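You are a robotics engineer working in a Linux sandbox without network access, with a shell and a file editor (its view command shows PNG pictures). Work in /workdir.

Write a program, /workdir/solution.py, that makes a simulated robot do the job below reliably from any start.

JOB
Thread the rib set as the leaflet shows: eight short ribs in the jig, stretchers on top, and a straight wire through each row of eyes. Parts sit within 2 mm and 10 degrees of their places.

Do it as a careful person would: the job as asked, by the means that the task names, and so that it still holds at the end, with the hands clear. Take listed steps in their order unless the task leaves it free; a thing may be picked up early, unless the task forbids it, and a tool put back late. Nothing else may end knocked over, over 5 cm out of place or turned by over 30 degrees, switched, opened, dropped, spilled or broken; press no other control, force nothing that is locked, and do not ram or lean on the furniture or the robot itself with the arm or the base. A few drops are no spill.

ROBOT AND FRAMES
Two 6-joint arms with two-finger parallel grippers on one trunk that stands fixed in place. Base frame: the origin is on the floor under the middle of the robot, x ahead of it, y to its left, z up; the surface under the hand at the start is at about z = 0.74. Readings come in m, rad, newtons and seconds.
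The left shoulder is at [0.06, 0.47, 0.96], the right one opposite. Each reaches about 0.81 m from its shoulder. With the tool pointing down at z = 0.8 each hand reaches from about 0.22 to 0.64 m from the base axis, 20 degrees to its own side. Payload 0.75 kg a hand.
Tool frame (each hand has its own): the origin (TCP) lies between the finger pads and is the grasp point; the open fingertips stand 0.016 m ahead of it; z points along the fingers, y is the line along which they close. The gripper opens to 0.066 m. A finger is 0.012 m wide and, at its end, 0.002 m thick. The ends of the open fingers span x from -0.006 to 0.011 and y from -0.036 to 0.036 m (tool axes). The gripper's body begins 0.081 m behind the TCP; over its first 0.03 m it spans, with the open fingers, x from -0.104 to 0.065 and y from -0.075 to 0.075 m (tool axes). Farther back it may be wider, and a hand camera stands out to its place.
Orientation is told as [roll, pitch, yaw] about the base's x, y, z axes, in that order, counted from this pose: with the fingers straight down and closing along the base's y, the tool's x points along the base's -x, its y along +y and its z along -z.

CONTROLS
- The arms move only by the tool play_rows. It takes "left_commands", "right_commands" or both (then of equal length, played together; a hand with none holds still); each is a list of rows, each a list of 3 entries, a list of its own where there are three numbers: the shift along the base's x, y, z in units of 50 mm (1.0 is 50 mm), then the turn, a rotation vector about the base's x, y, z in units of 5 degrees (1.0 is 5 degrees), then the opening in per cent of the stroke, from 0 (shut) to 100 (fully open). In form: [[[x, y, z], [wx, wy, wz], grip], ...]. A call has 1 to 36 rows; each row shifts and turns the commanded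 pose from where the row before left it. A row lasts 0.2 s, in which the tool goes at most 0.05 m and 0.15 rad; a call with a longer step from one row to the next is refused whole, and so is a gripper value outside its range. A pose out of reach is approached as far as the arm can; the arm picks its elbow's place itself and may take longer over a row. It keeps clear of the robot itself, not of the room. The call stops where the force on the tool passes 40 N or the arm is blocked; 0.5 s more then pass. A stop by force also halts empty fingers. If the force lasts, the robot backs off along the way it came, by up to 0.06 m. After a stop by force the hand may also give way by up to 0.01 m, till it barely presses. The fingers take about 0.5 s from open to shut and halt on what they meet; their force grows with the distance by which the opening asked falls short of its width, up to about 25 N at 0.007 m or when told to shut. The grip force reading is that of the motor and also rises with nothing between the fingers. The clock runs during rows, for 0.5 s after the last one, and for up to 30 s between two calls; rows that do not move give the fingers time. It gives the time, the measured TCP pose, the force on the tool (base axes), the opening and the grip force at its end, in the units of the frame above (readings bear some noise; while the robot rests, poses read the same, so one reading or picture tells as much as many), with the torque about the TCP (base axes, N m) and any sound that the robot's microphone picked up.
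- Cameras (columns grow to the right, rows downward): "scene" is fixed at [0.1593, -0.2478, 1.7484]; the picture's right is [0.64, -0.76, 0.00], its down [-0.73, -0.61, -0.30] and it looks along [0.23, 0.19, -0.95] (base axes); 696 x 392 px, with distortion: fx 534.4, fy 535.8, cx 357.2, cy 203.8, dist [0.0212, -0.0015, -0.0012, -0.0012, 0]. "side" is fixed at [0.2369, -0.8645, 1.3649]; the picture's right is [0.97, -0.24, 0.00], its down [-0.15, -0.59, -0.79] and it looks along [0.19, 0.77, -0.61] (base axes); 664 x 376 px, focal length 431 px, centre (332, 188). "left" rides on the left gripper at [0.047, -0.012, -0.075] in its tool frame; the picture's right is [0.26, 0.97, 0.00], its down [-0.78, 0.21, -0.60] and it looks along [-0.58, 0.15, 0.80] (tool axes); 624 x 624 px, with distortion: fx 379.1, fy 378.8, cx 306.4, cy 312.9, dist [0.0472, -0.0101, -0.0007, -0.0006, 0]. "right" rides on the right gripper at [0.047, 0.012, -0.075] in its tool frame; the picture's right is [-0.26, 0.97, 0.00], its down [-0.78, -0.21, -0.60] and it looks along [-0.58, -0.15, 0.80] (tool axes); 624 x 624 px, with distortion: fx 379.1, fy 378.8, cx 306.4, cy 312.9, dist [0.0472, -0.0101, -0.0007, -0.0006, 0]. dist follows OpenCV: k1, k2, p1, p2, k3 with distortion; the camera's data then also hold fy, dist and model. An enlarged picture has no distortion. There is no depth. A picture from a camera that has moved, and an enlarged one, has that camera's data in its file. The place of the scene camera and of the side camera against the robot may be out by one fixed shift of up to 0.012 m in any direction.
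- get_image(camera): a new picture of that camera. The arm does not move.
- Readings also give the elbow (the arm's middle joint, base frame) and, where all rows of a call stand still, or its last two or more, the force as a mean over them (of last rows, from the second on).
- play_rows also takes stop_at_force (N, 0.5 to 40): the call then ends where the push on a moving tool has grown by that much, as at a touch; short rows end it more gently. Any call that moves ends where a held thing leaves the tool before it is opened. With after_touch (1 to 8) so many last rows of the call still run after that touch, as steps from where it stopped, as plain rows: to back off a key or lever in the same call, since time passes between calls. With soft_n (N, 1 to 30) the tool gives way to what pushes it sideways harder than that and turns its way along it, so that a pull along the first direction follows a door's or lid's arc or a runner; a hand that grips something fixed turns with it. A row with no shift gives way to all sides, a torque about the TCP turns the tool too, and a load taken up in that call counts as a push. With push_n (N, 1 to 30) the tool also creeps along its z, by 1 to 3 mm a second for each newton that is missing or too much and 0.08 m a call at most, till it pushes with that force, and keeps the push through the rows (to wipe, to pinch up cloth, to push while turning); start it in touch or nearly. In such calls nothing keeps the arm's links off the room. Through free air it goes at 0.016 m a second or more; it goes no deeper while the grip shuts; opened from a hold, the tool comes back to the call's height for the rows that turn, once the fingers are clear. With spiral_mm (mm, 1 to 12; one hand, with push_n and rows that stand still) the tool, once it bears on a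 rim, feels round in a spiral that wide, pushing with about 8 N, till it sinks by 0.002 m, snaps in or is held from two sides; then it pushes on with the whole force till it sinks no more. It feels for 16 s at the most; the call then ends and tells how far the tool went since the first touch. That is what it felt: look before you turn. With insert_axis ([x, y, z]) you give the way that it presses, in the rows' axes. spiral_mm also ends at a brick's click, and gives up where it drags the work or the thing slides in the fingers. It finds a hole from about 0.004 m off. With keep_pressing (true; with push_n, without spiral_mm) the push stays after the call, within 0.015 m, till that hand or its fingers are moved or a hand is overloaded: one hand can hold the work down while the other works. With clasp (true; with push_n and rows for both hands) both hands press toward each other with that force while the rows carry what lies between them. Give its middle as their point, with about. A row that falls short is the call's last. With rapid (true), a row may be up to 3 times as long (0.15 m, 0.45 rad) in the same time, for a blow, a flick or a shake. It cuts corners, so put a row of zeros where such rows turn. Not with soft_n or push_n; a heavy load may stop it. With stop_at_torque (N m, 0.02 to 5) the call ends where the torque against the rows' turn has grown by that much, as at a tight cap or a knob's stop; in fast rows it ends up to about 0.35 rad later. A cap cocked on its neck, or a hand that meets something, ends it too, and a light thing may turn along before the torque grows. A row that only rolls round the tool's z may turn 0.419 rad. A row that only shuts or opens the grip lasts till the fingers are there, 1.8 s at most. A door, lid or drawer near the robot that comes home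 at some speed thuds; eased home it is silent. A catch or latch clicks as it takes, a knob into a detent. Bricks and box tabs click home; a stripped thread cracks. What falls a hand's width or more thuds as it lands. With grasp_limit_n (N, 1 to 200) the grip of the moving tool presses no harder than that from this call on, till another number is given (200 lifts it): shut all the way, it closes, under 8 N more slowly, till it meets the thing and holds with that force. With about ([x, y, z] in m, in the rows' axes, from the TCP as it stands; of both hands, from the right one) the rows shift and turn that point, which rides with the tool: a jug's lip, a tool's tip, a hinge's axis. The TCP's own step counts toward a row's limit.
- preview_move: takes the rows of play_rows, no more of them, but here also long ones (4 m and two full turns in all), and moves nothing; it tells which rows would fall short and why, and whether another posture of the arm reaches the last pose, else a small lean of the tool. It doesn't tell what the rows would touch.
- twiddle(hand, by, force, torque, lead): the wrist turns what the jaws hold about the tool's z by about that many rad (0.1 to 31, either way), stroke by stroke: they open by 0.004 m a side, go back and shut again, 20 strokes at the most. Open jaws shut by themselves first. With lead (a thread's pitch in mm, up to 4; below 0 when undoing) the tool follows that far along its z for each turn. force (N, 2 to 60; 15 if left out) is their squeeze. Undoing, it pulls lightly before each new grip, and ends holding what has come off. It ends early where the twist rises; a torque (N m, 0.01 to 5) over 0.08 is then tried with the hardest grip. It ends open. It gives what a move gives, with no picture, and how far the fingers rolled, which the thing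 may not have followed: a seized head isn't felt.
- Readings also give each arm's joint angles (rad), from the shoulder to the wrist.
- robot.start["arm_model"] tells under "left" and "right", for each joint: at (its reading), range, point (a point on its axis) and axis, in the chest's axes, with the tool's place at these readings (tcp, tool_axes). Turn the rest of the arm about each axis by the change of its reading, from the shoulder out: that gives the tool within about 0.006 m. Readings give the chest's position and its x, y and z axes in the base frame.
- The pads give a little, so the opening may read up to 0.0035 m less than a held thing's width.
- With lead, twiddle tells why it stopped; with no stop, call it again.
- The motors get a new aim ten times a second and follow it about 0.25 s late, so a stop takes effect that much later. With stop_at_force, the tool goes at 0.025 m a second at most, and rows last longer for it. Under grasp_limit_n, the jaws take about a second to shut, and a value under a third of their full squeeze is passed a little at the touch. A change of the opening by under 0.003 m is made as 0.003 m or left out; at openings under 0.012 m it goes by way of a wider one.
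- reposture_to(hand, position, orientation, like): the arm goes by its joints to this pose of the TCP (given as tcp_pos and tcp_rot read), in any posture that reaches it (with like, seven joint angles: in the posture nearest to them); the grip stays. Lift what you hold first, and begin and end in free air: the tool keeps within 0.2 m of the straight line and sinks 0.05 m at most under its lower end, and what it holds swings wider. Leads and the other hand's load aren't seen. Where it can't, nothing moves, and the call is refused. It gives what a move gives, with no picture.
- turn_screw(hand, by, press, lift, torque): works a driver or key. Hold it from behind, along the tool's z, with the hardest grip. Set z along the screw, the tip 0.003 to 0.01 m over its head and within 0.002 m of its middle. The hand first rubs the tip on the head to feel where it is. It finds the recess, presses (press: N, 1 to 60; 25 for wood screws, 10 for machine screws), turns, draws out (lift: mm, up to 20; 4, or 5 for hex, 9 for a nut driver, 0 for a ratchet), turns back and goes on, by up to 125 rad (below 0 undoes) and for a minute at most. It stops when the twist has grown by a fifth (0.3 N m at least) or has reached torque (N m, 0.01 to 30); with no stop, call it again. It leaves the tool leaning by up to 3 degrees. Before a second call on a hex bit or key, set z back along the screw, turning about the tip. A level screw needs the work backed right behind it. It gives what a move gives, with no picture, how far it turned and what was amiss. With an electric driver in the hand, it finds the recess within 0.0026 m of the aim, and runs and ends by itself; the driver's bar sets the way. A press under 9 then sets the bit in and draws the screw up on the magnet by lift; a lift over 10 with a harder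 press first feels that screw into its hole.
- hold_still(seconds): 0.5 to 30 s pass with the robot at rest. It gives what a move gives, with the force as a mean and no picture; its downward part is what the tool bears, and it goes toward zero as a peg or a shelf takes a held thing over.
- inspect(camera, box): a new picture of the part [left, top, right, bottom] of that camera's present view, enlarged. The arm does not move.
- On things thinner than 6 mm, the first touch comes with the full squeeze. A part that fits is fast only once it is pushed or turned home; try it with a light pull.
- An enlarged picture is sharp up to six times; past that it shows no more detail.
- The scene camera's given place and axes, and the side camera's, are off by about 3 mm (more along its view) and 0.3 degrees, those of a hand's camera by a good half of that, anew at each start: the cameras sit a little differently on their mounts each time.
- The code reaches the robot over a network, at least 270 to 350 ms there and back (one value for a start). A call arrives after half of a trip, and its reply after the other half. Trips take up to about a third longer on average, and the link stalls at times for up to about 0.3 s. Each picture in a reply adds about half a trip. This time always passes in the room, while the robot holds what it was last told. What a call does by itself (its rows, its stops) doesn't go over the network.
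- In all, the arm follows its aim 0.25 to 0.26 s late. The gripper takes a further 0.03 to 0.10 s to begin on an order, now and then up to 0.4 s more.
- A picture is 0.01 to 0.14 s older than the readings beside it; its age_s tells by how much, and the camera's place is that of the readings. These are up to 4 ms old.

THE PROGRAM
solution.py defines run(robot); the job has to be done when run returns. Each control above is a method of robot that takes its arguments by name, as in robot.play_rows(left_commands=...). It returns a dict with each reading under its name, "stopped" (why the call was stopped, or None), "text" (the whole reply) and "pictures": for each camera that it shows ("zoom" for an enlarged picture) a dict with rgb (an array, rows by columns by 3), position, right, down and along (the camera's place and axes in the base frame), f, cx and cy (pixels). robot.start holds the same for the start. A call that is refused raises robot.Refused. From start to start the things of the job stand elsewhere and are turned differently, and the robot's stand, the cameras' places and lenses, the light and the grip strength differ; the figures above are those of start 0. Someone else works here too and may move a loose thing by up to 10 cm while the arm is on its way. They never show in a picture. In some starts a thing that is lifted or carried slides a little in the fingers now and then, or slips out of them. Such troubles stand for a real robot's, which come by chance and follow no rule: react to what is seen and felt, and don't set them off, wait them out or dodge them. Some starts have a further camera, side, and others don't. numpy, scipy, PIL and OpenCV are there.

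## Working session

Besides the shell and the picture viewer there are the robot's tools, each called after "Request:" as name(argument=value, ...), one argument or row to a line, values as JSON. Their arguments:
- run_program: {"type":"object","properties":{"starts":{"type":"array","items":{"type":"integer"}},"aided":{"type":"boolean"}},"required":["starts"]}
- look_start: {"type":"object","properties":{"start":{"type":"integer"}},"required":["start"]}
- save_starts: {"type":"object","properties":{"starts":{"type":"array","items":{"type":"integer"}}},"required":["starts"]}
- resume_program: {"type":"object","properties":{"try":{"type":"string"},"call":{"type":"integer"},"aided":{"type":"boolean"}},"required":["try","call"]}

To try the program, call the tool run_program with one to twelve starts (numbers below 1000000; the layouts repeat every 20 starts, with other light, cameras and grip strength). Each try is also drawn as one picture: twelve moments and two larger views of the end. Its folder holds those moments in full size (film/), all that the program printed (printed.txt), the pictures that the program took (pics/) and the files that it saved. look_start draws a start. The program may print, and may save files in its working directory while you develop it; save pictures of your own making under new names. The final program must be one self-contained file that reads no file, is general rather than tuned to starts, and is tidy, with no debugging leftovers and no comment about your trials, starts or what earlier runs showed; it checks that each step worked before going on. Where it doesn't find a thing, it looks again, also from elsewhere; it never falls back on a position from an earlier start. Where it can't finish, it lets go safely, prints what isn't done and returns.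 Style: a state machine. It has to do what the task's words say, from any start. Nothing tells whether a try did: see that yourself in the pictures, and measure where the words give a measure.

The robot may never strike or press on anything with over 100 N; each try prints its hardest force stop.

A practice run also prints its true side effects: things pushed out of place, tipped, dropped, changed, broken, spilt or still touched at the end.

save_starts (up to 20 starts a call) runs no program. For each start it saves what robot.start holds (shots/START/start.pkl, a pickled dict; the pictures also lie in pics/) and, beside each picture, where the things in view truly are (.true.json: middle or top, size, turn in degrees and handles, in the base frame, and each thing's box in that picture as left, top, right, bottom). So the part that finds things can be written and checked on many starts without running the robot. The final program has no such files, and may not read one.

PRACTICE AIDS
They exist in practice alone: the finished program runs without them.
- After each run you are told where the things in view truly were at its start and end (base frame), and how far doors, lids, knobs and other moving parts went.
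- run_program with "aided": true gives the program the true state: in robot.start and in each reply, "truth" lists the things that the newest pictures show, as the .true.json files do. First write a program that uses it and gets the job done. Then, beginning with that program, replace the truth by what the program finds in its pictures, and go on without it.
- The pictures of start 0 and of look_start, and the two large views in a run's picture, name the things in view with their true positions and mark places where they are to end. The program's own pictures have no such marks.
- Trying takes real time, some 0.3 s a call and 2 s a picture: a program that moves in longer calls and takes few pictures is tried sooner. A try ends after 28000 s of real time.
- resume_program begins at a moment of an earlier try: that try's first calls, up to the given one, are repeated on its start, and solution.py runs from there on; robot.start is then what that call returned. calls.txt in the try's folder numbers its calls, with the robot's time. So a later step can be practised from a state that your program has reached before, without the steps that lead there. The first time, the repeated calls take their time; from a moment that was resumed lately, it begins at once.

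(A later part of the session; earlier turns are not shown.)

```bash
cd /workdir && cat src/p4_job.py
```

```text
# -------------------------------------------------------------------------------------------------------- the parts

class Part:
    """A rib or a wire.  It lies at `place` in the frame of `thing`, or a hand holds it at `in_tool`."""

    def __init__(self, thing, place):
        self.thing, self.place, self.in_tool = thing, place, None
        self.doubt = spread((1.5, 0.5, 0.4), (0.04, 0.003, 0.003))

    @classmethod
    def grip(cls, x, lean, roll=0):
        """The tool's pose on a part, with the camera toward the part's -x and the wrist leaning that way."""
        return shift(x) @ turn("x", roll) @ turn("y", -lean) @ DOWN @ shift(-PAD_MIDDLE, 0, cls.depth - FINGER_END)

    def ends(self):
        return apply(self.in_tool, [(-self.half_length, 0, 0), (self.half_length, 0, 0)])

    def pads(self):
        """The middle of the pads' hold, in the tool's frame."""
        return shift(PAD_MIDDLE, 0, FINGER_END - self.depth)

    def pinched(self, in_tool):
        """Where the closing fingers bring a part that lies between them."""
        foot = (inverse(in_tool) @ self.pads())[0, 3]
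        along, at = in_tool[:3, 0] * (1, 0, 1), apply(in_tool, (foot, 0, 0)) * (1, 0, 1)
        along /= np.linalg.norm(along)
        up = in_tool[:3, 2] * (1, float(foot > 0), 1)
        side = np.cross(up, along) / np.linalg.norm(np.cross(up, along))
        return pose(np.c_[along, side, np.cross(along, side)], at - foot * along)


class Rib(Part):
    name, shape, mask, marks = "rib", RIB, RIB_MASK, Edges
    half_length, depth, least_width, squeeze = -RIB_TIP, 6.0, 0.6, 200

    @classmethod
    def laying_grip(cls, lean):
        """Takes rod and stretcher together, which keeps the rib upright and its near end in the camera's view."""
        return cls.grip(-70 + 0.25 * lean, lean)


class Wire(Part):
    """A wire goes in with its -x end ahead."""

    name, shape, mask, marks = "wire", None, WIRE_MASK, Ridges
    half_length, depth, least_width, squeeze = WIRE_END, 4.0, -1.0, 3
    HOLD = 18.0         # behind the middle, so that the wire's weight is over the comb when the fingers let go

    @staticmethod
    def pusher(lean, side=1, depth=7.0):
        """The pose at which the outer face of a shut finger stands upright against the wire's +x end."""
        face = FINGER_THICKNESS + depth * np.tan(np.radians(FINGER_SLOPE))
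        return (shift(WIRE_END) @ turn("x", lean) @ turn("y", FINGER_SLOPE) @ turn("z", 90 * side) @ DOWN
                @ shift(-PAD_MIDDLE, -face * side, depth - FINGER_END))


def jig_seat(slot):
    return shift(0, JIG_SLOTS[slot], JIG_SEAT)


def wire_seat(row):
    x, top = COMBS[row]
    return shift(x, 0, top - GROOVE_DEPTH + WIRE_RADIUS) @ turn("z", -90)


def feeding(row, hold, roll, depth, rise, press, dip=0.0):
    """The pose of a wire that is held at `hold`, with its tip `depth` into a comb and the hold `rise` over the groove.

    The tip is aimed `press` under the groove's floor, and `dip` more between the pads, where the wire can pivot.
    """
    length = WIRE_END + hold
    return (wire_seat(row) @ shift(length + COMB_END - depth, 0, rise) @ pose(spin(1, -(rise + press) / length))
            @ turn("x", roll) @ pose(spin(1, -dip / length)) @ shift(-hold))


def standout(view, frame, start, end):
    """How far the tone along a line differs from that on both sides of it, or nan if too little of the line shows."""
    points = apply(frame, np.linspace(start, end, 30)[:, None] + [(0, 0, 0), (0, -11, 0), (0, 11, 0)])
    shown = view.shows(points).reshape(-1, 3)
    tones = sample(view.tone, view.project(points))
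    difference = np.where(shown[:, 1:], np.linalg.norm(tones[:, 1:] - tones[:, :1], axis=2), np.inf).min(1)
    usable = shown[:, 0] & shown[:, 1:].any(1)
    return np.median(difference[usable]) if usable.sum() > 7 else np.nan


# ---------------------------------------------------------------------------------------------------------- the job

class Job:
    """The state machine.  Each state is a method that does one step, checks it and returns the next state."""

    def __init__(self, robot):
        self.robot, self.atlas = robot, Atlas()
        self.left, self.right = self.arms = Arm(robot, "left"), Arm(robot, "right")
        self.left.mate, self.right.mate = self.right, self.left
        self.jig = Thing("jig", jig_shape(), "metal", (160, 105), COMB_MASK)
        self.rack = Thing("rib holder", rack_shape(), "wood", (150, 102.5))
        self.wire_rack = Thing("wire holder", wire_rack_shape(), "wood", (115, 37.5))
        self.things = self.jig, self.rack, self.wire_rack
        self.ribs, self.filled, self.threaded = [], [False] * 8, [False] * 2
        self.part = self.slot = self.row = self.route = None

    def run(self):
        state = self.calibrate
        while state:
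            try:
                state = state()
            except Trouble as trouble:
                print(trouble)
                state = None

    # ------------------------------------------------------------------------------------------------------ moving

    def park(self, arm):
        spot = shift(290, 470 * arm.side, 960) @ DOWN
        if arm.miss(spot)[0] > 30:
            arm.travel(spot)

    def visit(self, arm, thing, relative, opening=None):
        """Sends the other arm aside and this one to a pose that is given in a thing's frame."""
        self.park(arm.mate)
        arm.travel(self.atlas.goal(thing, arm, relative), opening)

    def ease(self, arm, thing, *poses):
        """How comfortably an arm holds these poses in a thing's frame; below zero it can't."""
        clearance = min(apply(relative, GRIPPER_BODY)[:, 2].min() for relative in poses) - 25
        return min(arm.room(*[thing.rest @ relative for relative in poses]), clearance / 100, 0.4)

    def ease_of_taking(self, arm, part, grip):
        above = self.ease(arm, part.thing, part.place @ grip @ shift(z=-55))
        return min(self.ease(arm, part.thing, part.place @ grip), above + 0.1)

    # ----------------------------------------------------------------------------------------------------- looking

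    def vantage(self, arms, thing, spots, targets):
        """An arm and an easy pose that put its camera at one of the spots, the earlier the better, to see the targets."""
        options = []
        for arm, (rank, spot), attitude in itertools.product(arms, enumerate(spots), ATTITUDES):
            relative = shift(*spot) @ attitude @ shift(*-arm.mount[:3, 3])
            ease = self.ease(arm, thing, relative)
            if ease > 0.03:
                way = np.abs(arm.solve(thing.rest @ relative) - arm.joints).max()
                options.append((min(ease, 0.25) - 0.01 * rank - 0.03 * way, arm, relative))
        if not options:
            raise Trouble(f"no hand can look at that part of the {thing.name}")
        return max(options, key=lambda option: option[0] + 2 * option[1].sees(option[2], targets).mean())[1:]

    def look_from(self, thing, spots, targets, arms=None):
        """Takes a view with a free hand, its fingers open.  Spots and targets are given in the thing's frame."""
        arm, relative = self.vantage(arms or [arm for arm in self.arms if arm.load is None], thing, spots, targets)
        if arms is None:
            self.park(arm.mate)
        arm.travel(self.atlas.goal(thing, arm, relative), STROKE)
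        return arm.view()

    def overview(self, thing, arms=None):
        """A view of all that lies in a thing, and the thing's pose to the camera."""
        targets = list(itertools.product((-80, -40, 40, 80), np.linspace(-0.85, 0.85, 5) * thing.half_size[1], [20]))
        view = self.look_from(thing, [(0, y, 250) for y in (60, -60, 130, -130)], targets, arms)
        return view, self.locate(thing, view)

    def find(self, thing):
        """Searches the table for a thing, in the fixed camera's view and in views from high above."""
        for arm in self.arms:
            self.park(arm)
        views = [View(self.robot.get_image(camera="scene")["pictures"]["scene"])]
        free = [arm for arm in self.arms if arm.load is None]
        for arm in sorted(free, key=lambda arm: arm.side, reverse=thing is self.rack):
            self.park(arm.mate)
            arm.travel(shift(330, 150 * arm.side, 1030) @ DOWN, STROKE)
            views.append(arm.view())
            score, rest = ColourMap(views).find(thing.tint, *thing.half_size)
            if score > 0.45:
                thing.put(rest)
                if self.atlas.sight(thing, views[-1]) is not None:
                    return
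        raise Trouble(f"the {thing.name} is not to be found")

    def locate(self, thing, view):
        frame = self.atlas.sight(thing, view)
        if frame is None:
            raise Trouble(f"the {thing.name} is not where it was")
        return frame

    def expected(self, thing, view):
        return inverse(view.place) @ self.atlas.expect(thing, view.arm, view.joints)[0]

    def fit_part(self, part, view, frame):
        """Corrects a lying part's place from a view that shows its thing at `frame`."""
        fit = Fit(part.shape, [(view, frame)], part.place, part.doubt, [(part.thing.bare, np.eye(4))], part.marks)
        if fit.count < 15 or fit.share < 0.45:
            raise Trouble(f"the {part.name} is not where it was")
        part.place = fit.pose

    def fit_end(self, wire, view, frame):
        """Corrects a lying wire along its axis from an end that the view shows, and tells whether one does."""
        for way in (1, -1):
            past = wire_end(view, frame @ wire.place, way, [(wire.thing.cover, frame)])
            if past is not None:
                wire.place = wire.place @ shift(way * past)
                return True
        return False

    # ------------------------------------------------------------------------------------------------------ states

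    def calibrate(self):
        pictures = self.robot.start.get("pictures") or {}
        self.views = []
        for arm in self.arms:
            if arm.width < STROKE - 1:
                arm.grip(STROKE)
            picture = pictures.get(arm.name) or self.robot.get_image(camera=arm.name)["pictures"][arm.name]
            if not arm.calibrate(arm.view(picture)):
                raise Trouble("no fingers")
            self.views.append(arm.view(picture))
        self.views += [View(picture) for name, picture in pictures.items() if name in ("scene", "side")]
        return self.survey

    def survey(self):
        colours = ColourMap(self.views)
        for thing in self.things:
            score, rest = colours.find(thing.tint, *thing.half_size)
            thing.put(rest)
            if score < 0.45 or all([self.atlas.sight(thing, view) is None for view in self.views[:2]]):
                self.find(thing)
        view, frame = self.overview(self.rack)
        for y in RACK_SLOTS:
            seat = shift(0, y, RACK_SEAT)
            if standout(view, frame @ seat, (-80, 0, 0), (80, 0, 0)) > 0.15:
                near, far = (standout(view, frame @ seat, (15 * way, 0, 6), (80 * way, 0, 6)) for way in (-1, 1))
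                self.ribs.append(Rib(self.rack, seat @ turn("z", 0 if near > far else 180)))
        if len(self.ribs) < 8:
            view, frame = self.overview(self.jig)
            self.filled = [standout(view, frame @ jig_seat(slot), (-80, 0, 0), (80, 0, 0)) > 0.15 for slot in range(8)]
        return self.choose

    def routes(self, rib, slot):
        """The ways to bring a rib to a slot, each as its cost and the arms with their grips in turn."""
        for arm, lean in itertools.product(self.arms, range(-20, 36, 5)):
            grip = Rib.laying_grip(lean)
            least = min(self.ease(arm, self.jig, jig_seat(slot) @ grip), self.ease_of_taking(arm, rib, grip))
            if least > 0.1:
                yield abs(lean - 5) / 400 - least, [(arm, grip)]
        for taker in self.arms:
            giver, grip = taker.mate, Rib.laying_grip(25)
            laying = self.ease(taker, self.jig, jig_seat(slot) @ grip)
            for x, lean in itertools.product((70, 50), (0, -15, 10)):
                first = Rib.grip(x, lean)
                least = min(self.ease_of_taking(giver, rib, first), laying)
                if least > 0.1:
                    yield 1 - least + (70 - x + lean) / 400, [(giver, first), (taker, grip)]

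    def choose(self):
        """Shares the ribs out among the empty slots, and takes up the leftmost slot."""
        slots = [slot for slot in range(8) if not self.filled[slot]]
        if not slots:
            return self.finish if all(self.threaded) else self.take_wire
        best = [[min(self.routes(rib, slot), key=lambda route: route[0], default=(100, None)) for rib in self.ribs]
                for slot in slots]
        chosen = linear_sum_assignment([[cost for cost, _ in row] for row in best])[1][0]
        self.slot, self.part, self.route = slots[0], self.ribs[chosen], best[0][chosen][1]
        if self.route is None:
            raise Trouble("no way")
        return self.take_rib

    def take(self, arm, part, grip):
        thing = part.thing
        self.visit(arm, thing, part.place @ grip @ shift(z=-55), STROKE)
        view = arm.view()
        self.fit_part(part, view, self.locate(thing, view))
        arm.grip(15)
        self.close_on(arm, part, grip)
        arm.move(shift(z=14) @ arm.tool, pace=8)
        thing.disturb(1)

    def close_on(self, arm, part, grip):
        goal = self.atlas.goal(part.thing, arm, part.place @ grip)
        arm.move(goal @ shift(z=-14), goal, pace=14)
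        arm.settle(goal, 2, 0.012)
        view = arm.view()
        self.atlas.sight(part.thing, view)
        self.fit_part(part, view, self.expected(part.thing, view))
        arm.settle(self.atlas.goal(part.thing, arm, part.place @ grip), 1.5, 0.012)
        arm.squeeze = part.squeeze
        arm.grip(0)
        if arm.width < part.least_width:
            raise Trouble(f"the fingers missed the {part.name}")
        arm.load, part.in_tool = part, part.pinched(inverse(self.atlas.hand(part.thing, arm)) @ part.place)

    def take_rib(self):
        self.take(self.route[0][0], self.part, self.route[0][1])
        self.ribs.remove(self.part)
        return self.pass_rib if len(self.route) > 1 else self.lay_rib

    def pass_rib(self):
        (giver, _), (taker, grip), rib = *self.route, self.part
        meeting = inverse(self.jig.rest) @ shift(380, 0, TABLE + 95) @ turn("z", 90 * giver.side)
        self.visit(giver, self.jig, meeting @ inverse(rib.in_tool))
        rib.thing, rib.place = self.jig, self.atlas.hand(self.jig, giver) @ rib.in_tool
        rib.doubt = spread(2.5, (0.04, 0.015, 0.015))
        taker.travel(self.atlas.goal(self.jig, taker, rib.place @ grip @ shift(z=-50)), STROKE)
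        view = taker.view()
        view.hidden.append((RIB_MASK, self.expected(self.jig, view) @ rib.place))
        self.atlas.sight(self.jig, view)
        view.hidden.pop()
        self.fit_part(rib, view, self.expected(self.jig, view))
        rib.doubt = spread(1, (0.04, 0.006, 0.006))
        taker.grip(15)
        self.close_on(taker, rib, grip)
        giver.load = None
        giver.grip(20)
        giver.move(giver.tool @ shift(z=-40))
        self.route = self.route[1:]
        return self.lay_rib

    def inspect_load(self, arm):
        """Checks how the held part sits in the fingers, and gives that view with the part masked."""
        part, view, camera = arm.load, arm.view(), inverse(arm.mount)
        doubt = carry(inverse(part.in_tool) @ part.pads(), spread((1, 0.3, 1), (0.003, 0.01, 0.003)))
        doubt[3, 3] += 0.03 ** 2
        fit = Fit(part.shape, [(view, camera)], part.in_tool, doubt, kind=part.marks)
        if fit.share < 0.3:
            raise Trouble(f"{part.name} not seen in hand")
        part.in_tool = fit.pose
        view.hidden.append((part.mask, camera @ part.in_tool))
        return view

    def holding(self, arm, place):
        """The reading at which the arm holds its load at this place in the jig's frame."""
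        return self.atlas.goal(self.jig, arm, place @ inverse(arm.load.in_tool))

    def lay_rib(self):
        arm, rib, seat = self.route[0][0], self.part, jig_seat(self.slot)
        self.visit(arm, self.jig, shift(z=22) @ seat @ inverse(rib.in_tool))
        self.locate(self.jig, self.inspect_load(arm))
        arm.move(self.holding(arm, shift(z=13) @ seat), pace=8)
        arm.settle(self.holding(arm, shift(z=13) @ seat))
        arm.move(self.holding(arm, shift(z=-0.3) @ seat), pace=3, free=False)
        self.jig.disturb(0.3)
        self.locate(self.jig, self.inspect_load(arm))
        arm.load = None
        arm.grip(14)
        arm.move(shift(z=15) @ arm.tool, pace=10)
        rib.thing, rib.place, rib.doubt = self.jig, seat, spread(1.2, (0.1, 0.01, 0.01))
        return self.check_rib

    def check_rib(self):
        arm, rib = self.route[0][0], self.part
        self.visit(arm, self.jig, shift(-10, 0, 70) @ rib.place @ self.route[0][1], STROKE)
        view = arm.view()
        self.fit_part(rib, view, self.locate(self.jig, view))
        eyes = apply(inverse(jig_seat(self.slot)) @ rib.place, [(STRETCHER_EYE, 0, 0), (RIB_EYE, 0, 0)])
        if np.any(np.abs(eyes - [(STRETCHER_EYE, 0, 0), (RIB_EYE, 0, 0)]) > (2.2, 1.8, 2.4)):
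            print("the rib is not seated")
        self.filled[self.slot] = True
        return self.choose

    def take_wire(self):
        self.row, arm = self.threaded.index(False), self.right
        self.park(arm.mate)
        (view, frame), wires = self.overview(self.wire_rack, [arm]), []
        for y in WIRE_SLOTS:
            wire = Wire(self.wire_rack, shift(0, y, WIRE_SEAT))
            try:
                self.fit_part(wire, view, frame)
                self.fit_end(wire, view, frame)
                wires += [wire, Wire(self.wire_rack, wire.place @ turn("z", 180))]
            except Trouble:
                pass
        options = []
        for wire, lean, first, roll in itertools.product(wires, range(-25, 11, 5), (0, -15, 15), range(-35, 36, 5)):
            ends = [feeding(self.row, Wire.HOLD, roll, depth, 3, 1, dip) @ Wire.grip(Wire.HOLD, lean)
                    for depth, dip in ((0, 0), (118, 8))]
            grip = Wire.grip(Wire.HOLD, lean, first)
            least = min(self.ease(arm, self.jig, *ends), self.ease_of_taking(arm, wire, grip))
            options.append((least - (abs(lean + 15) + abs(first) + abs(roll)) / 500, wire, grip, roll - first))
        _, self.part, grip, self.roll = max(options, key=lambda option: option[0])
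        self.route = [(arm, grip)]
        self.take(arm, self.part, grip)
        return self.feed_wire

    def feed_wire(self):
        """Lowers the tip into the groove and slides it along the floor till the wire's middle is over the comb."""
        arm, wire = self.right, self.part
        hold = (inverse(wire.in_tool) @ wire.pads())[0, 3]
        place = functools.partial(feeding, self.row, hold, self.roll)
        last = WIRE_END + hold - 11
        self.visit(arm, self.jig, place(last - 5, 24, -24) @ inverse(wire.in_tool))
        self.locate(self.jig, self.inspect_load(arm))
        arm.move(self.holding(arm, place(9, 24, -24)), self.holding(arm, place(9, 11, -9)), pace=20)
        self.inspect_load(arm)
        arm.settle(self.holding(arm, place(9, 11, -9)))
        for depth in (9, 16, 30, 52, 74, 96, last):
            goal = self.holding(arm, place(depth, 3, 1, 1 + depth / 18))
            arm.move(goal, pace=4)
            if arm.miss(goal)[0] > 5:
                raise Trouble("the wire catches")
        self.jig.disturb(0.5)
        wire.thing, wire.place = self.jig, place(last, 0, 0)
        arm.load = None
        arm.grip(14)
        arm.move(shift(z=15) @ arm.tool, pace=10)
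        return self.check_wire

    def overhang(self):
        """How far the wire lies to the right of its place."""
        return (inverse(wire_seat(self.row)) @ self.part.place)[0, 3]

    def watch_wire(self, arm):
        """Fits the wire's end on an arm's side of the comb in two views, and tells whether it lies in the groove."""
        wire, sights = self.part, []
        (x, top), end = COMBS[self.row], WIRE_END + max(-arm.side * self.overhang(), 0)
        targets = [(x, arm.side * y, top - 5) for y in np.linspace(30, end + 20, 8)]
        for tilts in ((-28,), (12, 4, -4)):
            spots = [(x + np.sign(x) * 150 * np.tan(np.radians(tilt)), arm.side * (end / 2 + back), top + 150)
                     for tilt in tilts for back in (25, 70)]
            view = self.look_from(self.jig, spots, targets, [arm])
            sights.append((view, self.locate(self.jig, view)))
        doubt = carry(shift(-arm.side * COMB_END - self.overhang()), spread((1, 1, 2), (0.01, 0.03, 0.01)))
        fit = Fit(None, sights, wire.place, doubt, [(COMB_MASK, np.eye(4))], Ridges)
        wire.place = fit.pose
        if fit.count < 10 or fit.share < 0.45 or not any(self.fit_end(wire, *sight) for sight in sights[::-1]):
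            raise Trouble("the wire is not where it was")
        stations = -arm.side * np.array([COMB_END + arm.side * self.overhang(), WIRE_END])
        return np.abs(apply(inverse(wire_seat(self.row)) @ wire.place, np.outer(stations, (1, 0, 0)))[:, 1:]).max() < 2.1

    def check_wire(self):
        arm = self.right if self.overhang() > 5 else self.left
        self.park(arm.mate)
        if not self.watch_wire(arm):
            raise Trouble("the wire has left its groove")
        self.threaded[self.row] = abs(self.overhang()) < 1.3
        return self.choose if self.threaded[self.row] else self.push_wire

    def push_wire(self):
        """Pushes the wire to its place with the back of a finger, while the other hand watches it come out."""
        wire, seat = self.part, wire_seat(self.row)
        arm = self.right if self.overhang() > 0 else self.left
        way, out = -arm.side, abs(self.overhang())
        line_up = seat @ turn("z", 90 - 90 * way)
        pusher = max((Wire.pusher(lean, side) for lean in (0, -10, 10, -20, 20, -30, 30) for side in (1, -1)),
                     key=lambda pusher: self.ease(arm, self.jig, line_up @ pusher, line_up @ shift(out + 12) @ pusher))

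        def behind(mm, rise):
            return self.atlas.goal(self.jig, arm, line_up @ shift(mm, 0, rise) @ pusher)

        self.visit(arm, self.jig, line_up @ shift(out + 12, 0, 20) @ pusher, 0)
        arm.move(behind(out + 12, -1), behind(out + 4, -1), pace=8)
        stops = np.linspace(out, 4, int(out // 30) + 2)[1:] if out > 5 else [out]
        for at in stops:
            arm.move(behind(at, 1 - 2 * at / max(out, 5)), pace=6)
            if arm.miss(behind(at, 0))[0] > 6:
                raise Trouble("the wire catches")
        wire.place = seat @ shift(way * at)
        if not self.watch_wire(arm.mate):
            raise Trouble("the wire has left its groove")
        for _ in range(5):
            if way * self.overhang() < 0.8:
                break
            at -= way * self.overhang() - 0.2
            arm.move(behind(at, 1), pace=2)
            view = arm.mate.view()
            if not self.fit_end(wire, view, self.locate(self.jig, view)):
                raise Trouble("the wire's end is not to be seen")
        arm.move(behind(at + 10, 3), pace=8)
        return self.check_wire

    def finish(self):
        for arm in self.arms:
            self.park(arm)


def run(robot):
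    Job(robot).run()
```

```bash
cd /workdir && cat src/harness.py; cat replay.py; cat sim.py; cat dv.py
```

```text
# ===================================================================== DEVELOPMENT HARNESS (not in the final program)
import pickle as _pk, time as _tm, sys as _sys, traceback as _tb
np.set_printoptions(precision=2, suppress=True, linewidth=200)
class _H:
    calls=[]; n=0; t=0; t0=0; f=None; overlays=True
def _log(*a):
    if _H.f is None: _H.f=open('log.txt','w')
    print('%4d %6.1f'%(_H.n,_H.t),*a,file=_H.f,flush=True)
def _tw(x): return '['+' '.join('%.2f'%v for v in x[:3])+' |'+' '.join('%.1f'%(v*1e3) for v in x[3:])+']'
class _Spy:
    def __init__(s,robot): s._r=robot; s.start=robot.start; s.Refused=robot.Refused
    def __getattr__(s,name):
        fn=getattr(s._r,name)
        def call(**k):
            _H.n+=1
            r=fn(**k); _H.t=r.get('time',_H.t)
            _H.calls.append((name,k,{a:(b if a!='pictures' else {c:{x:y for x,y in p.items() if x!='rgb'} for c,p in b.items()}) for a,b in r.items()}))
            _truth(r)
            if name=='play_rows':
                h='left' if 'left_commands' in k else 'right'; rows=k[h+'_commands']
                snd=[l for l in r['text'].split('\n') if any(w in l.lower() for w in('sound','heard','thud','click'))]
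                _log('  rows',h[0],len(rows),'w %.1f'%(r[h+'_gripper_width']*1e3),'ff',r[h+'_finger_force'],'F',r[h+'_contact_force'],r['stopped'] or '',*snd)
            return r
        return call
def _wrap(cls,name,after):
    orig=getattr(cls,name)
    def f(self,*a,**k):
        r=orig(self,*a,**k); after(self,r,*a,**k); return r
    f.__name__=name; setattr(cls,name,f)
def _tag(self,r,*a,**k): self.n=_H.n; self.fits=[]
_wrap(View,'__init__',_tag)
def _overlay(view):
    im=np.clip(255*(view.rgb/255.)**.7,0,255).astype(np.uint8)
    for j,f in enumerate(view.fits):
        n=0
        for part,frame in f.found:
            w=f.weights[n:n+len(part)];n+=len(part)
            if part.view is view:
                for (u,v),ww in zip(view.project(apply(frame@f.pose,part.points)),w): cv2.circle(im,(int(u*16),int(v*16)),14,((0,255,0) if f.shape and len(f.shape.solids)>8 else (0,200,255)) if ww>.3 else (255,0,0),-1,cv2.LINE_AA,4)
    cv2.imwrite('o%04d_%s.jpg'%(view.n,view.arm.name[0] if view.arm else 's'),im[:,:,::-1],[cv2.IMWRITE_JPEG_QUALITY,88])
def _fit(self,r,shape,sights,guess,cov,others=(),kind=None):
    names={id(v):k for k,v in globals().items() if isinstance(v,Shape)}
    x=to_twist(inverse(guess)@self.pose)
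    _log('  fit',names.get(id(shape),len(shape.solids) if shape else 'wire'),'n',self.count,'share %.2f weak %.2f'%(self.share,self.weakest),_tw(x),'sd',_tw(np.sqrt(np.diag(self.cov))) if self.count else '')
    if self.count and _H.overlays:
        for v,_ in sights: v.fits.append(self); _overlay(v)
_wrap(Fit,'__init__',_fit)
_wrap(Arm,'move',lambda s,r,*g,**k:_log('  move',s.name[0],'at',np.round(s.tool[:3,3]),'miss',_tw(to_twist(inverse(g[-1])@s.tool)),'q',s.joints))
_wrap(Arm,'travel',lambda s,r,g,*a,**k:_log('  travel',s.name[0],'at',np.round(s.tool[:3,3]),'miss',_tw(to_twist(inverse(g)@s.tool)),'q',s.joints))
def _we(*a):
    r=_wire_end(*a); _log('  wire_end',a[2],r); return r
_wire_end=wire_end; wire_end=_we
_wrap(Atlas,'sight',lambda s,r,t,v,*a,**k:_log('  sight',t.name,'ok' if r is not None else 'FAILED'))
def _sl(*a):
    r=_standout(*a); _log('  standout',np.round(a[2]),'%.2f'%r); return r
_standout=standout; standout=_sl
def _pts(p): return [(-115,0,0),(135,0,0)] if p.name=='rib' else [(-110,0,0),(110,0,0)]
def _load(s,r,arm):
    p=arm.load; h=s.atlas.hand(s.jig,arm)@p.in_tool
    _log('  load in jig', apply(h,_pts(p)).ravel(),'roll %.1f'%np.degrees(h[2,1]))
_wrap(Job,'inspect_load',_load)
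_wrap(Job,'fit_part',lambda s,r,p,*a,**k:_log('  part',p.name,apply(p.place,_pts(p)).ravel(),'roll %.1f'%np.degrees(p.place[2,1])))
_wrap(Job,'watch_wire',lambda s,r,arm:_log('  WATCH',arm.name[0],r,apply(inverse(wire_seat(s.row))@s.part.place,[(-110,0,0),(110,0,0)]).ravel()))
_wrap(Job,'fit_end',lambda s,r,w,*a:_log('  END',r,apply(w.place,(0,0,0))))
_T={}
def _truth(r):
    for k,x in enumerate(r.get('truth') or []):
        c=np.array(x.get('centre',x.get('top',[0,0,0])))*1e3; L=_T.setdefault(x['name'],[])
        if not any(np.abs(c-o).max()<1.5 for o in L):
            L.append(c); _log('    TRUTH',x['name'],c,x.get('yaw'),np.round(np.array(x.get('size',[0]))*1e3))
def _state(name):
    orig=getattr(Job,name)
    def f(self):
        _log('STATE',name,'slot',self.slot,[(a.name[0],round(float(g[0,3])),round(float(np.degrees(np.arcsin(g[0,2]))))) for a,g in (self.route or [])],'real %.0f'%(_tm.time()-_H.t0)); return orig(self)
    f.__name__=name; setattr(Job,name,f)
import inspect as _in
for _n,_f in list(vars(Job).items()):
    if _in.isfunction(_f) and list(_in.signature(_f).parameters)==['self'] and _n not in('run','overhang'): _state(_n)
_print=print
def print(*a,**k):
    _print(*a,**k)
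    if 'file' not in k: _log('PRINT',*a)
def _main(robot): Job(robot).run()
def run(robot):
    _H.t0=_tm.time(); _H.calls=[]; _H.n=0; _H.f=None; _T.clear(); _truth(robot.start)
    try: _main(_Spy(robot))
    except Exception:
        _log(_tb.format_exc()); _print(_tb.format_exc()[-900:])
    _pk.dump(({k:v for k,v in robot.start.items() if k!='pictures'},_H.calls),open('calls.pkl','wb'))
    _print('calls',_H.n,'time',_H.t,'real %.0f'%(_tm.time()-_H.t0))
"""Offline replay of a recorded try with that try's own solution.py; returns module and events."""
import sys,os,glob,pickle,json,importlib.util,cv2,numpy as np
def loadpic(path):
    d=json.load(open(path+'.json')); d['rgb']=cv2.imread(path+'.png')[:,:,::-1].copy(); return d
class End(BaseException): pass
class Fake:
    class Refused(Exception): pass
    def __init__(s,run):
        s.dir=f'/workdir/runs/{run}'; s.start,s.calls=pickle.load(open(s.dir+'/calls.pkl','rb')); s.n=0
        files=sorted(f[:-4] for f in glob.glob(s.dir+'/pics/*.png'))
        files.sort(key=lambda f:int(os.path.basename(f).split('_')[0]))
        s.start=dict(s.start,pictures={f.split('_')[-1]:loadpic(f) for f in files if os.path.basename(f).startswith('000_')})
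        s.files=[f for f in files if not os.path.basename(f).startswith('000_')]
        s.picof={}; k=0
        for n,(fn,_,rep) in enumerate(s.calls,1):
            if rep.get('pictures'): s.picof[n]=s.files[k] if k<len(s.files) else None; k+=1
    def __getattr__(s,name):
        def call(**k):
            if s.n>=len(s.calls): raise End()
            fn,kk,rep=s.calls[s.n]; s.n+=1
            if fn!=name: print('diverged at',s.n,fn,name); raise End()
            if rep.get('pictures'): rep=dict(rep,pictures={c:loadpic(s.picof[s.n]) for c in rep['pictures']})
            return rep
        return call
def module(path):
    spec=importlib.util.spec_from_file_location('m',path); m=importlib.util.module_from_spec(spec); spec.loader.exec_module(m); return m
"""Kinematic dry run (no vision): checks plans and paths on all layouts."""
from dv import *
import main
def truth(n):
    out={}
    for cam in ('scene','left','right','side'):
        if not os.path.exists(f'shots/{n}/pics/000_{cam}.true.json'): continue
        t=json.load(open(f'shots/{n}/pics/000_{cam}.true.json')); L=t if isinstance(t,list) else t.get('things',t)
        for x in L: out[x['name']]=x
    return out
VAN=Job.vantage; WW=Job.watch_wire
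class Rob:
    def __init__(s,start): s.start=start; s.rows=0
def dry(n,verbose=False):
    start=pickle.load(open(f'shots/{n}/start.pkl','rb')); T=truth(n); rob=Rob(start); job=Job(rob); notes=[]
    for th,nm in zip(job.things,('threading jig','long rib holder','wire holder')):
        x=T.get(nm) or dict(centre=np.array(T['threading jig']['centre'])+[0,-.3,0],yaw=-90); th.put(shift(x['centre'][0]*1e3,x['centre'][1]*1e3,TABLE)@turn('z',x['yaw']+(90 if th is not job.wire_rack else 0)))
    job.ribs=[Rib(job.rack,shift(0,y,RACK_SEAT)@turn('z',180*(k in(2,5)))) for k,y in enumerate(RACK_SLOTS)]
    worst={'room':9,'low':999}
    def drive(s,rows,free):
        rob.rows+=len(rows); s.tool=s._end; s.joints=s.solve(s.tool)
    timed=Arm.timed
    def tm(s,tools,pace):
        p=timed(s,tools,pace); s._end=tools[-1]; rm=s.room(*tools); worst['room']=min(worst['room'],rm); rm<0 and notes.append(('ROOM',np.round(min(map(s.solve,tools),key=lambda q:s.room(s.chain(q)[0])),2))); worst['dq']=max(worst.get('dq',0),np.abs(np.diff(p,axis=0)).max()); return p
    Arm.timed=tm; Arm.drive=drive
    def grip(s,o): s.opening=o; s.width=max(o,1.8)
    Arm.grip=grip; Arm.view=lambda s,p=None:type('V',(),dict(arm=s,joints=s.joints,place=s.tool@s.mount,hidden=[]))()
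    Atlas.sight=lambda s,t,v:np.eye(4); Job.fit_part=lambda *a:None; Job.fit_end=lambda *a:True; Job.inspect_load=lambda s,a:a.view()
    def van(s,arms,thing,spots,targets):
        t=time.time(); arm,rel=VAN(s,arms,thing,spots,targets); c=(rel@arm.mount)[:3,3]
        k=int(np.argmin([np.linalg.norm(c-p) for p in spots]))
        notes.append('%s%s%d:%.2f/%.2f'%(arm.name[0],thing.name[0],k,s.ease(arm,thing,rel),arm.sees(rel,targets).mean())); return arm,rel
    Job.vantage=van
    def ww(s,arm):
        try: WW(s,arm)
        except AttributeError: pass
        if s.overhang()<5: s.part.place=wire_seat(s.row)
        return True
    Job.watch_wire=ww
    job.overview(job.rack); job.overview(job.jig)
    state=job.choose
    try:
        while state:
            nm=state.__name__; state=state()
            if nm=='take_wire': g=job.route[0][1]; notes.append(('lean %.0f'%np.degrees(np.arcsin(g[0,2])),'roll %.0f+%d'%(np.degrees(np.arctan2(g[1,2],-g[2,2])),job.roll)))
            if nm=='pass_rib': notes.append('H')
    except Trouble as e: notes.append((nm,str(e)))
    Arm.timed=timed
    print(n,'rows',rob.rows,'room %.2f dq %.2f'%(worst['room'],worst['dq']),notes)
if __name__=='__main__':
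    for n in map(int,sys.argv[1:]): dry(n)
import sys;sys.path.insert(0,'/workdir/src')
import main
from main import *
import pickle,json,time,glob,os
np.set_printoptions(precision=2,suppress=True,linewidth=190)
def loadpic(path):
    d=json.load(open(path+'.json')); d['rgb']=cv2.imread(path+'.png')[:,:,::-1].copy(); return d
def overlay(view,fits,k=1):
    im=cv2.resize(view.rgb,None,fx=k,fy=k,interpolation=cv2.INTER_CUBIC);im=np.clip(255*(im/255.)**.7,0,255).astype(np.uint8)
    for f in fits:
        if not f.count: continue
        n=0
        for part,frame in f.found:
            w=f.weights[n:n+len(part)];n+=len(part)
            if part.view is not view: continue
            for (u,v),ww in zip(view.project(apply(frame@f.pose,part.points)),w): cv2.circle(im,(int((u+.5)*k*16-8),int((v+.5)*k*16-8)),18,(0,255,0) if ww>.3 else (255,0,0),-1,cv2.LINE_AA,4)
    return im
def save(name,ims,cols=2):
    h=max(i.shape[0] for i in ims);w=max(i.shape[1] for i in ims);rows=-(-len(ims)//cols)
    m=np.zeros((rows*h,cols*w,3),np.uint8)
    for k,i in enumerate(ims): m[k//cols*h:k//cols*h+i.shape[0],k%cols*w:k%cols*w+i.shape[1]]=i
    cv2.imwrite(name,m[:,:,::-1])
FITS=[]
_init=Fit.__init__
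def init(self,*a,**k): _init(self,*a,**k);FITS.append(self)
Fit.__init__=init
```

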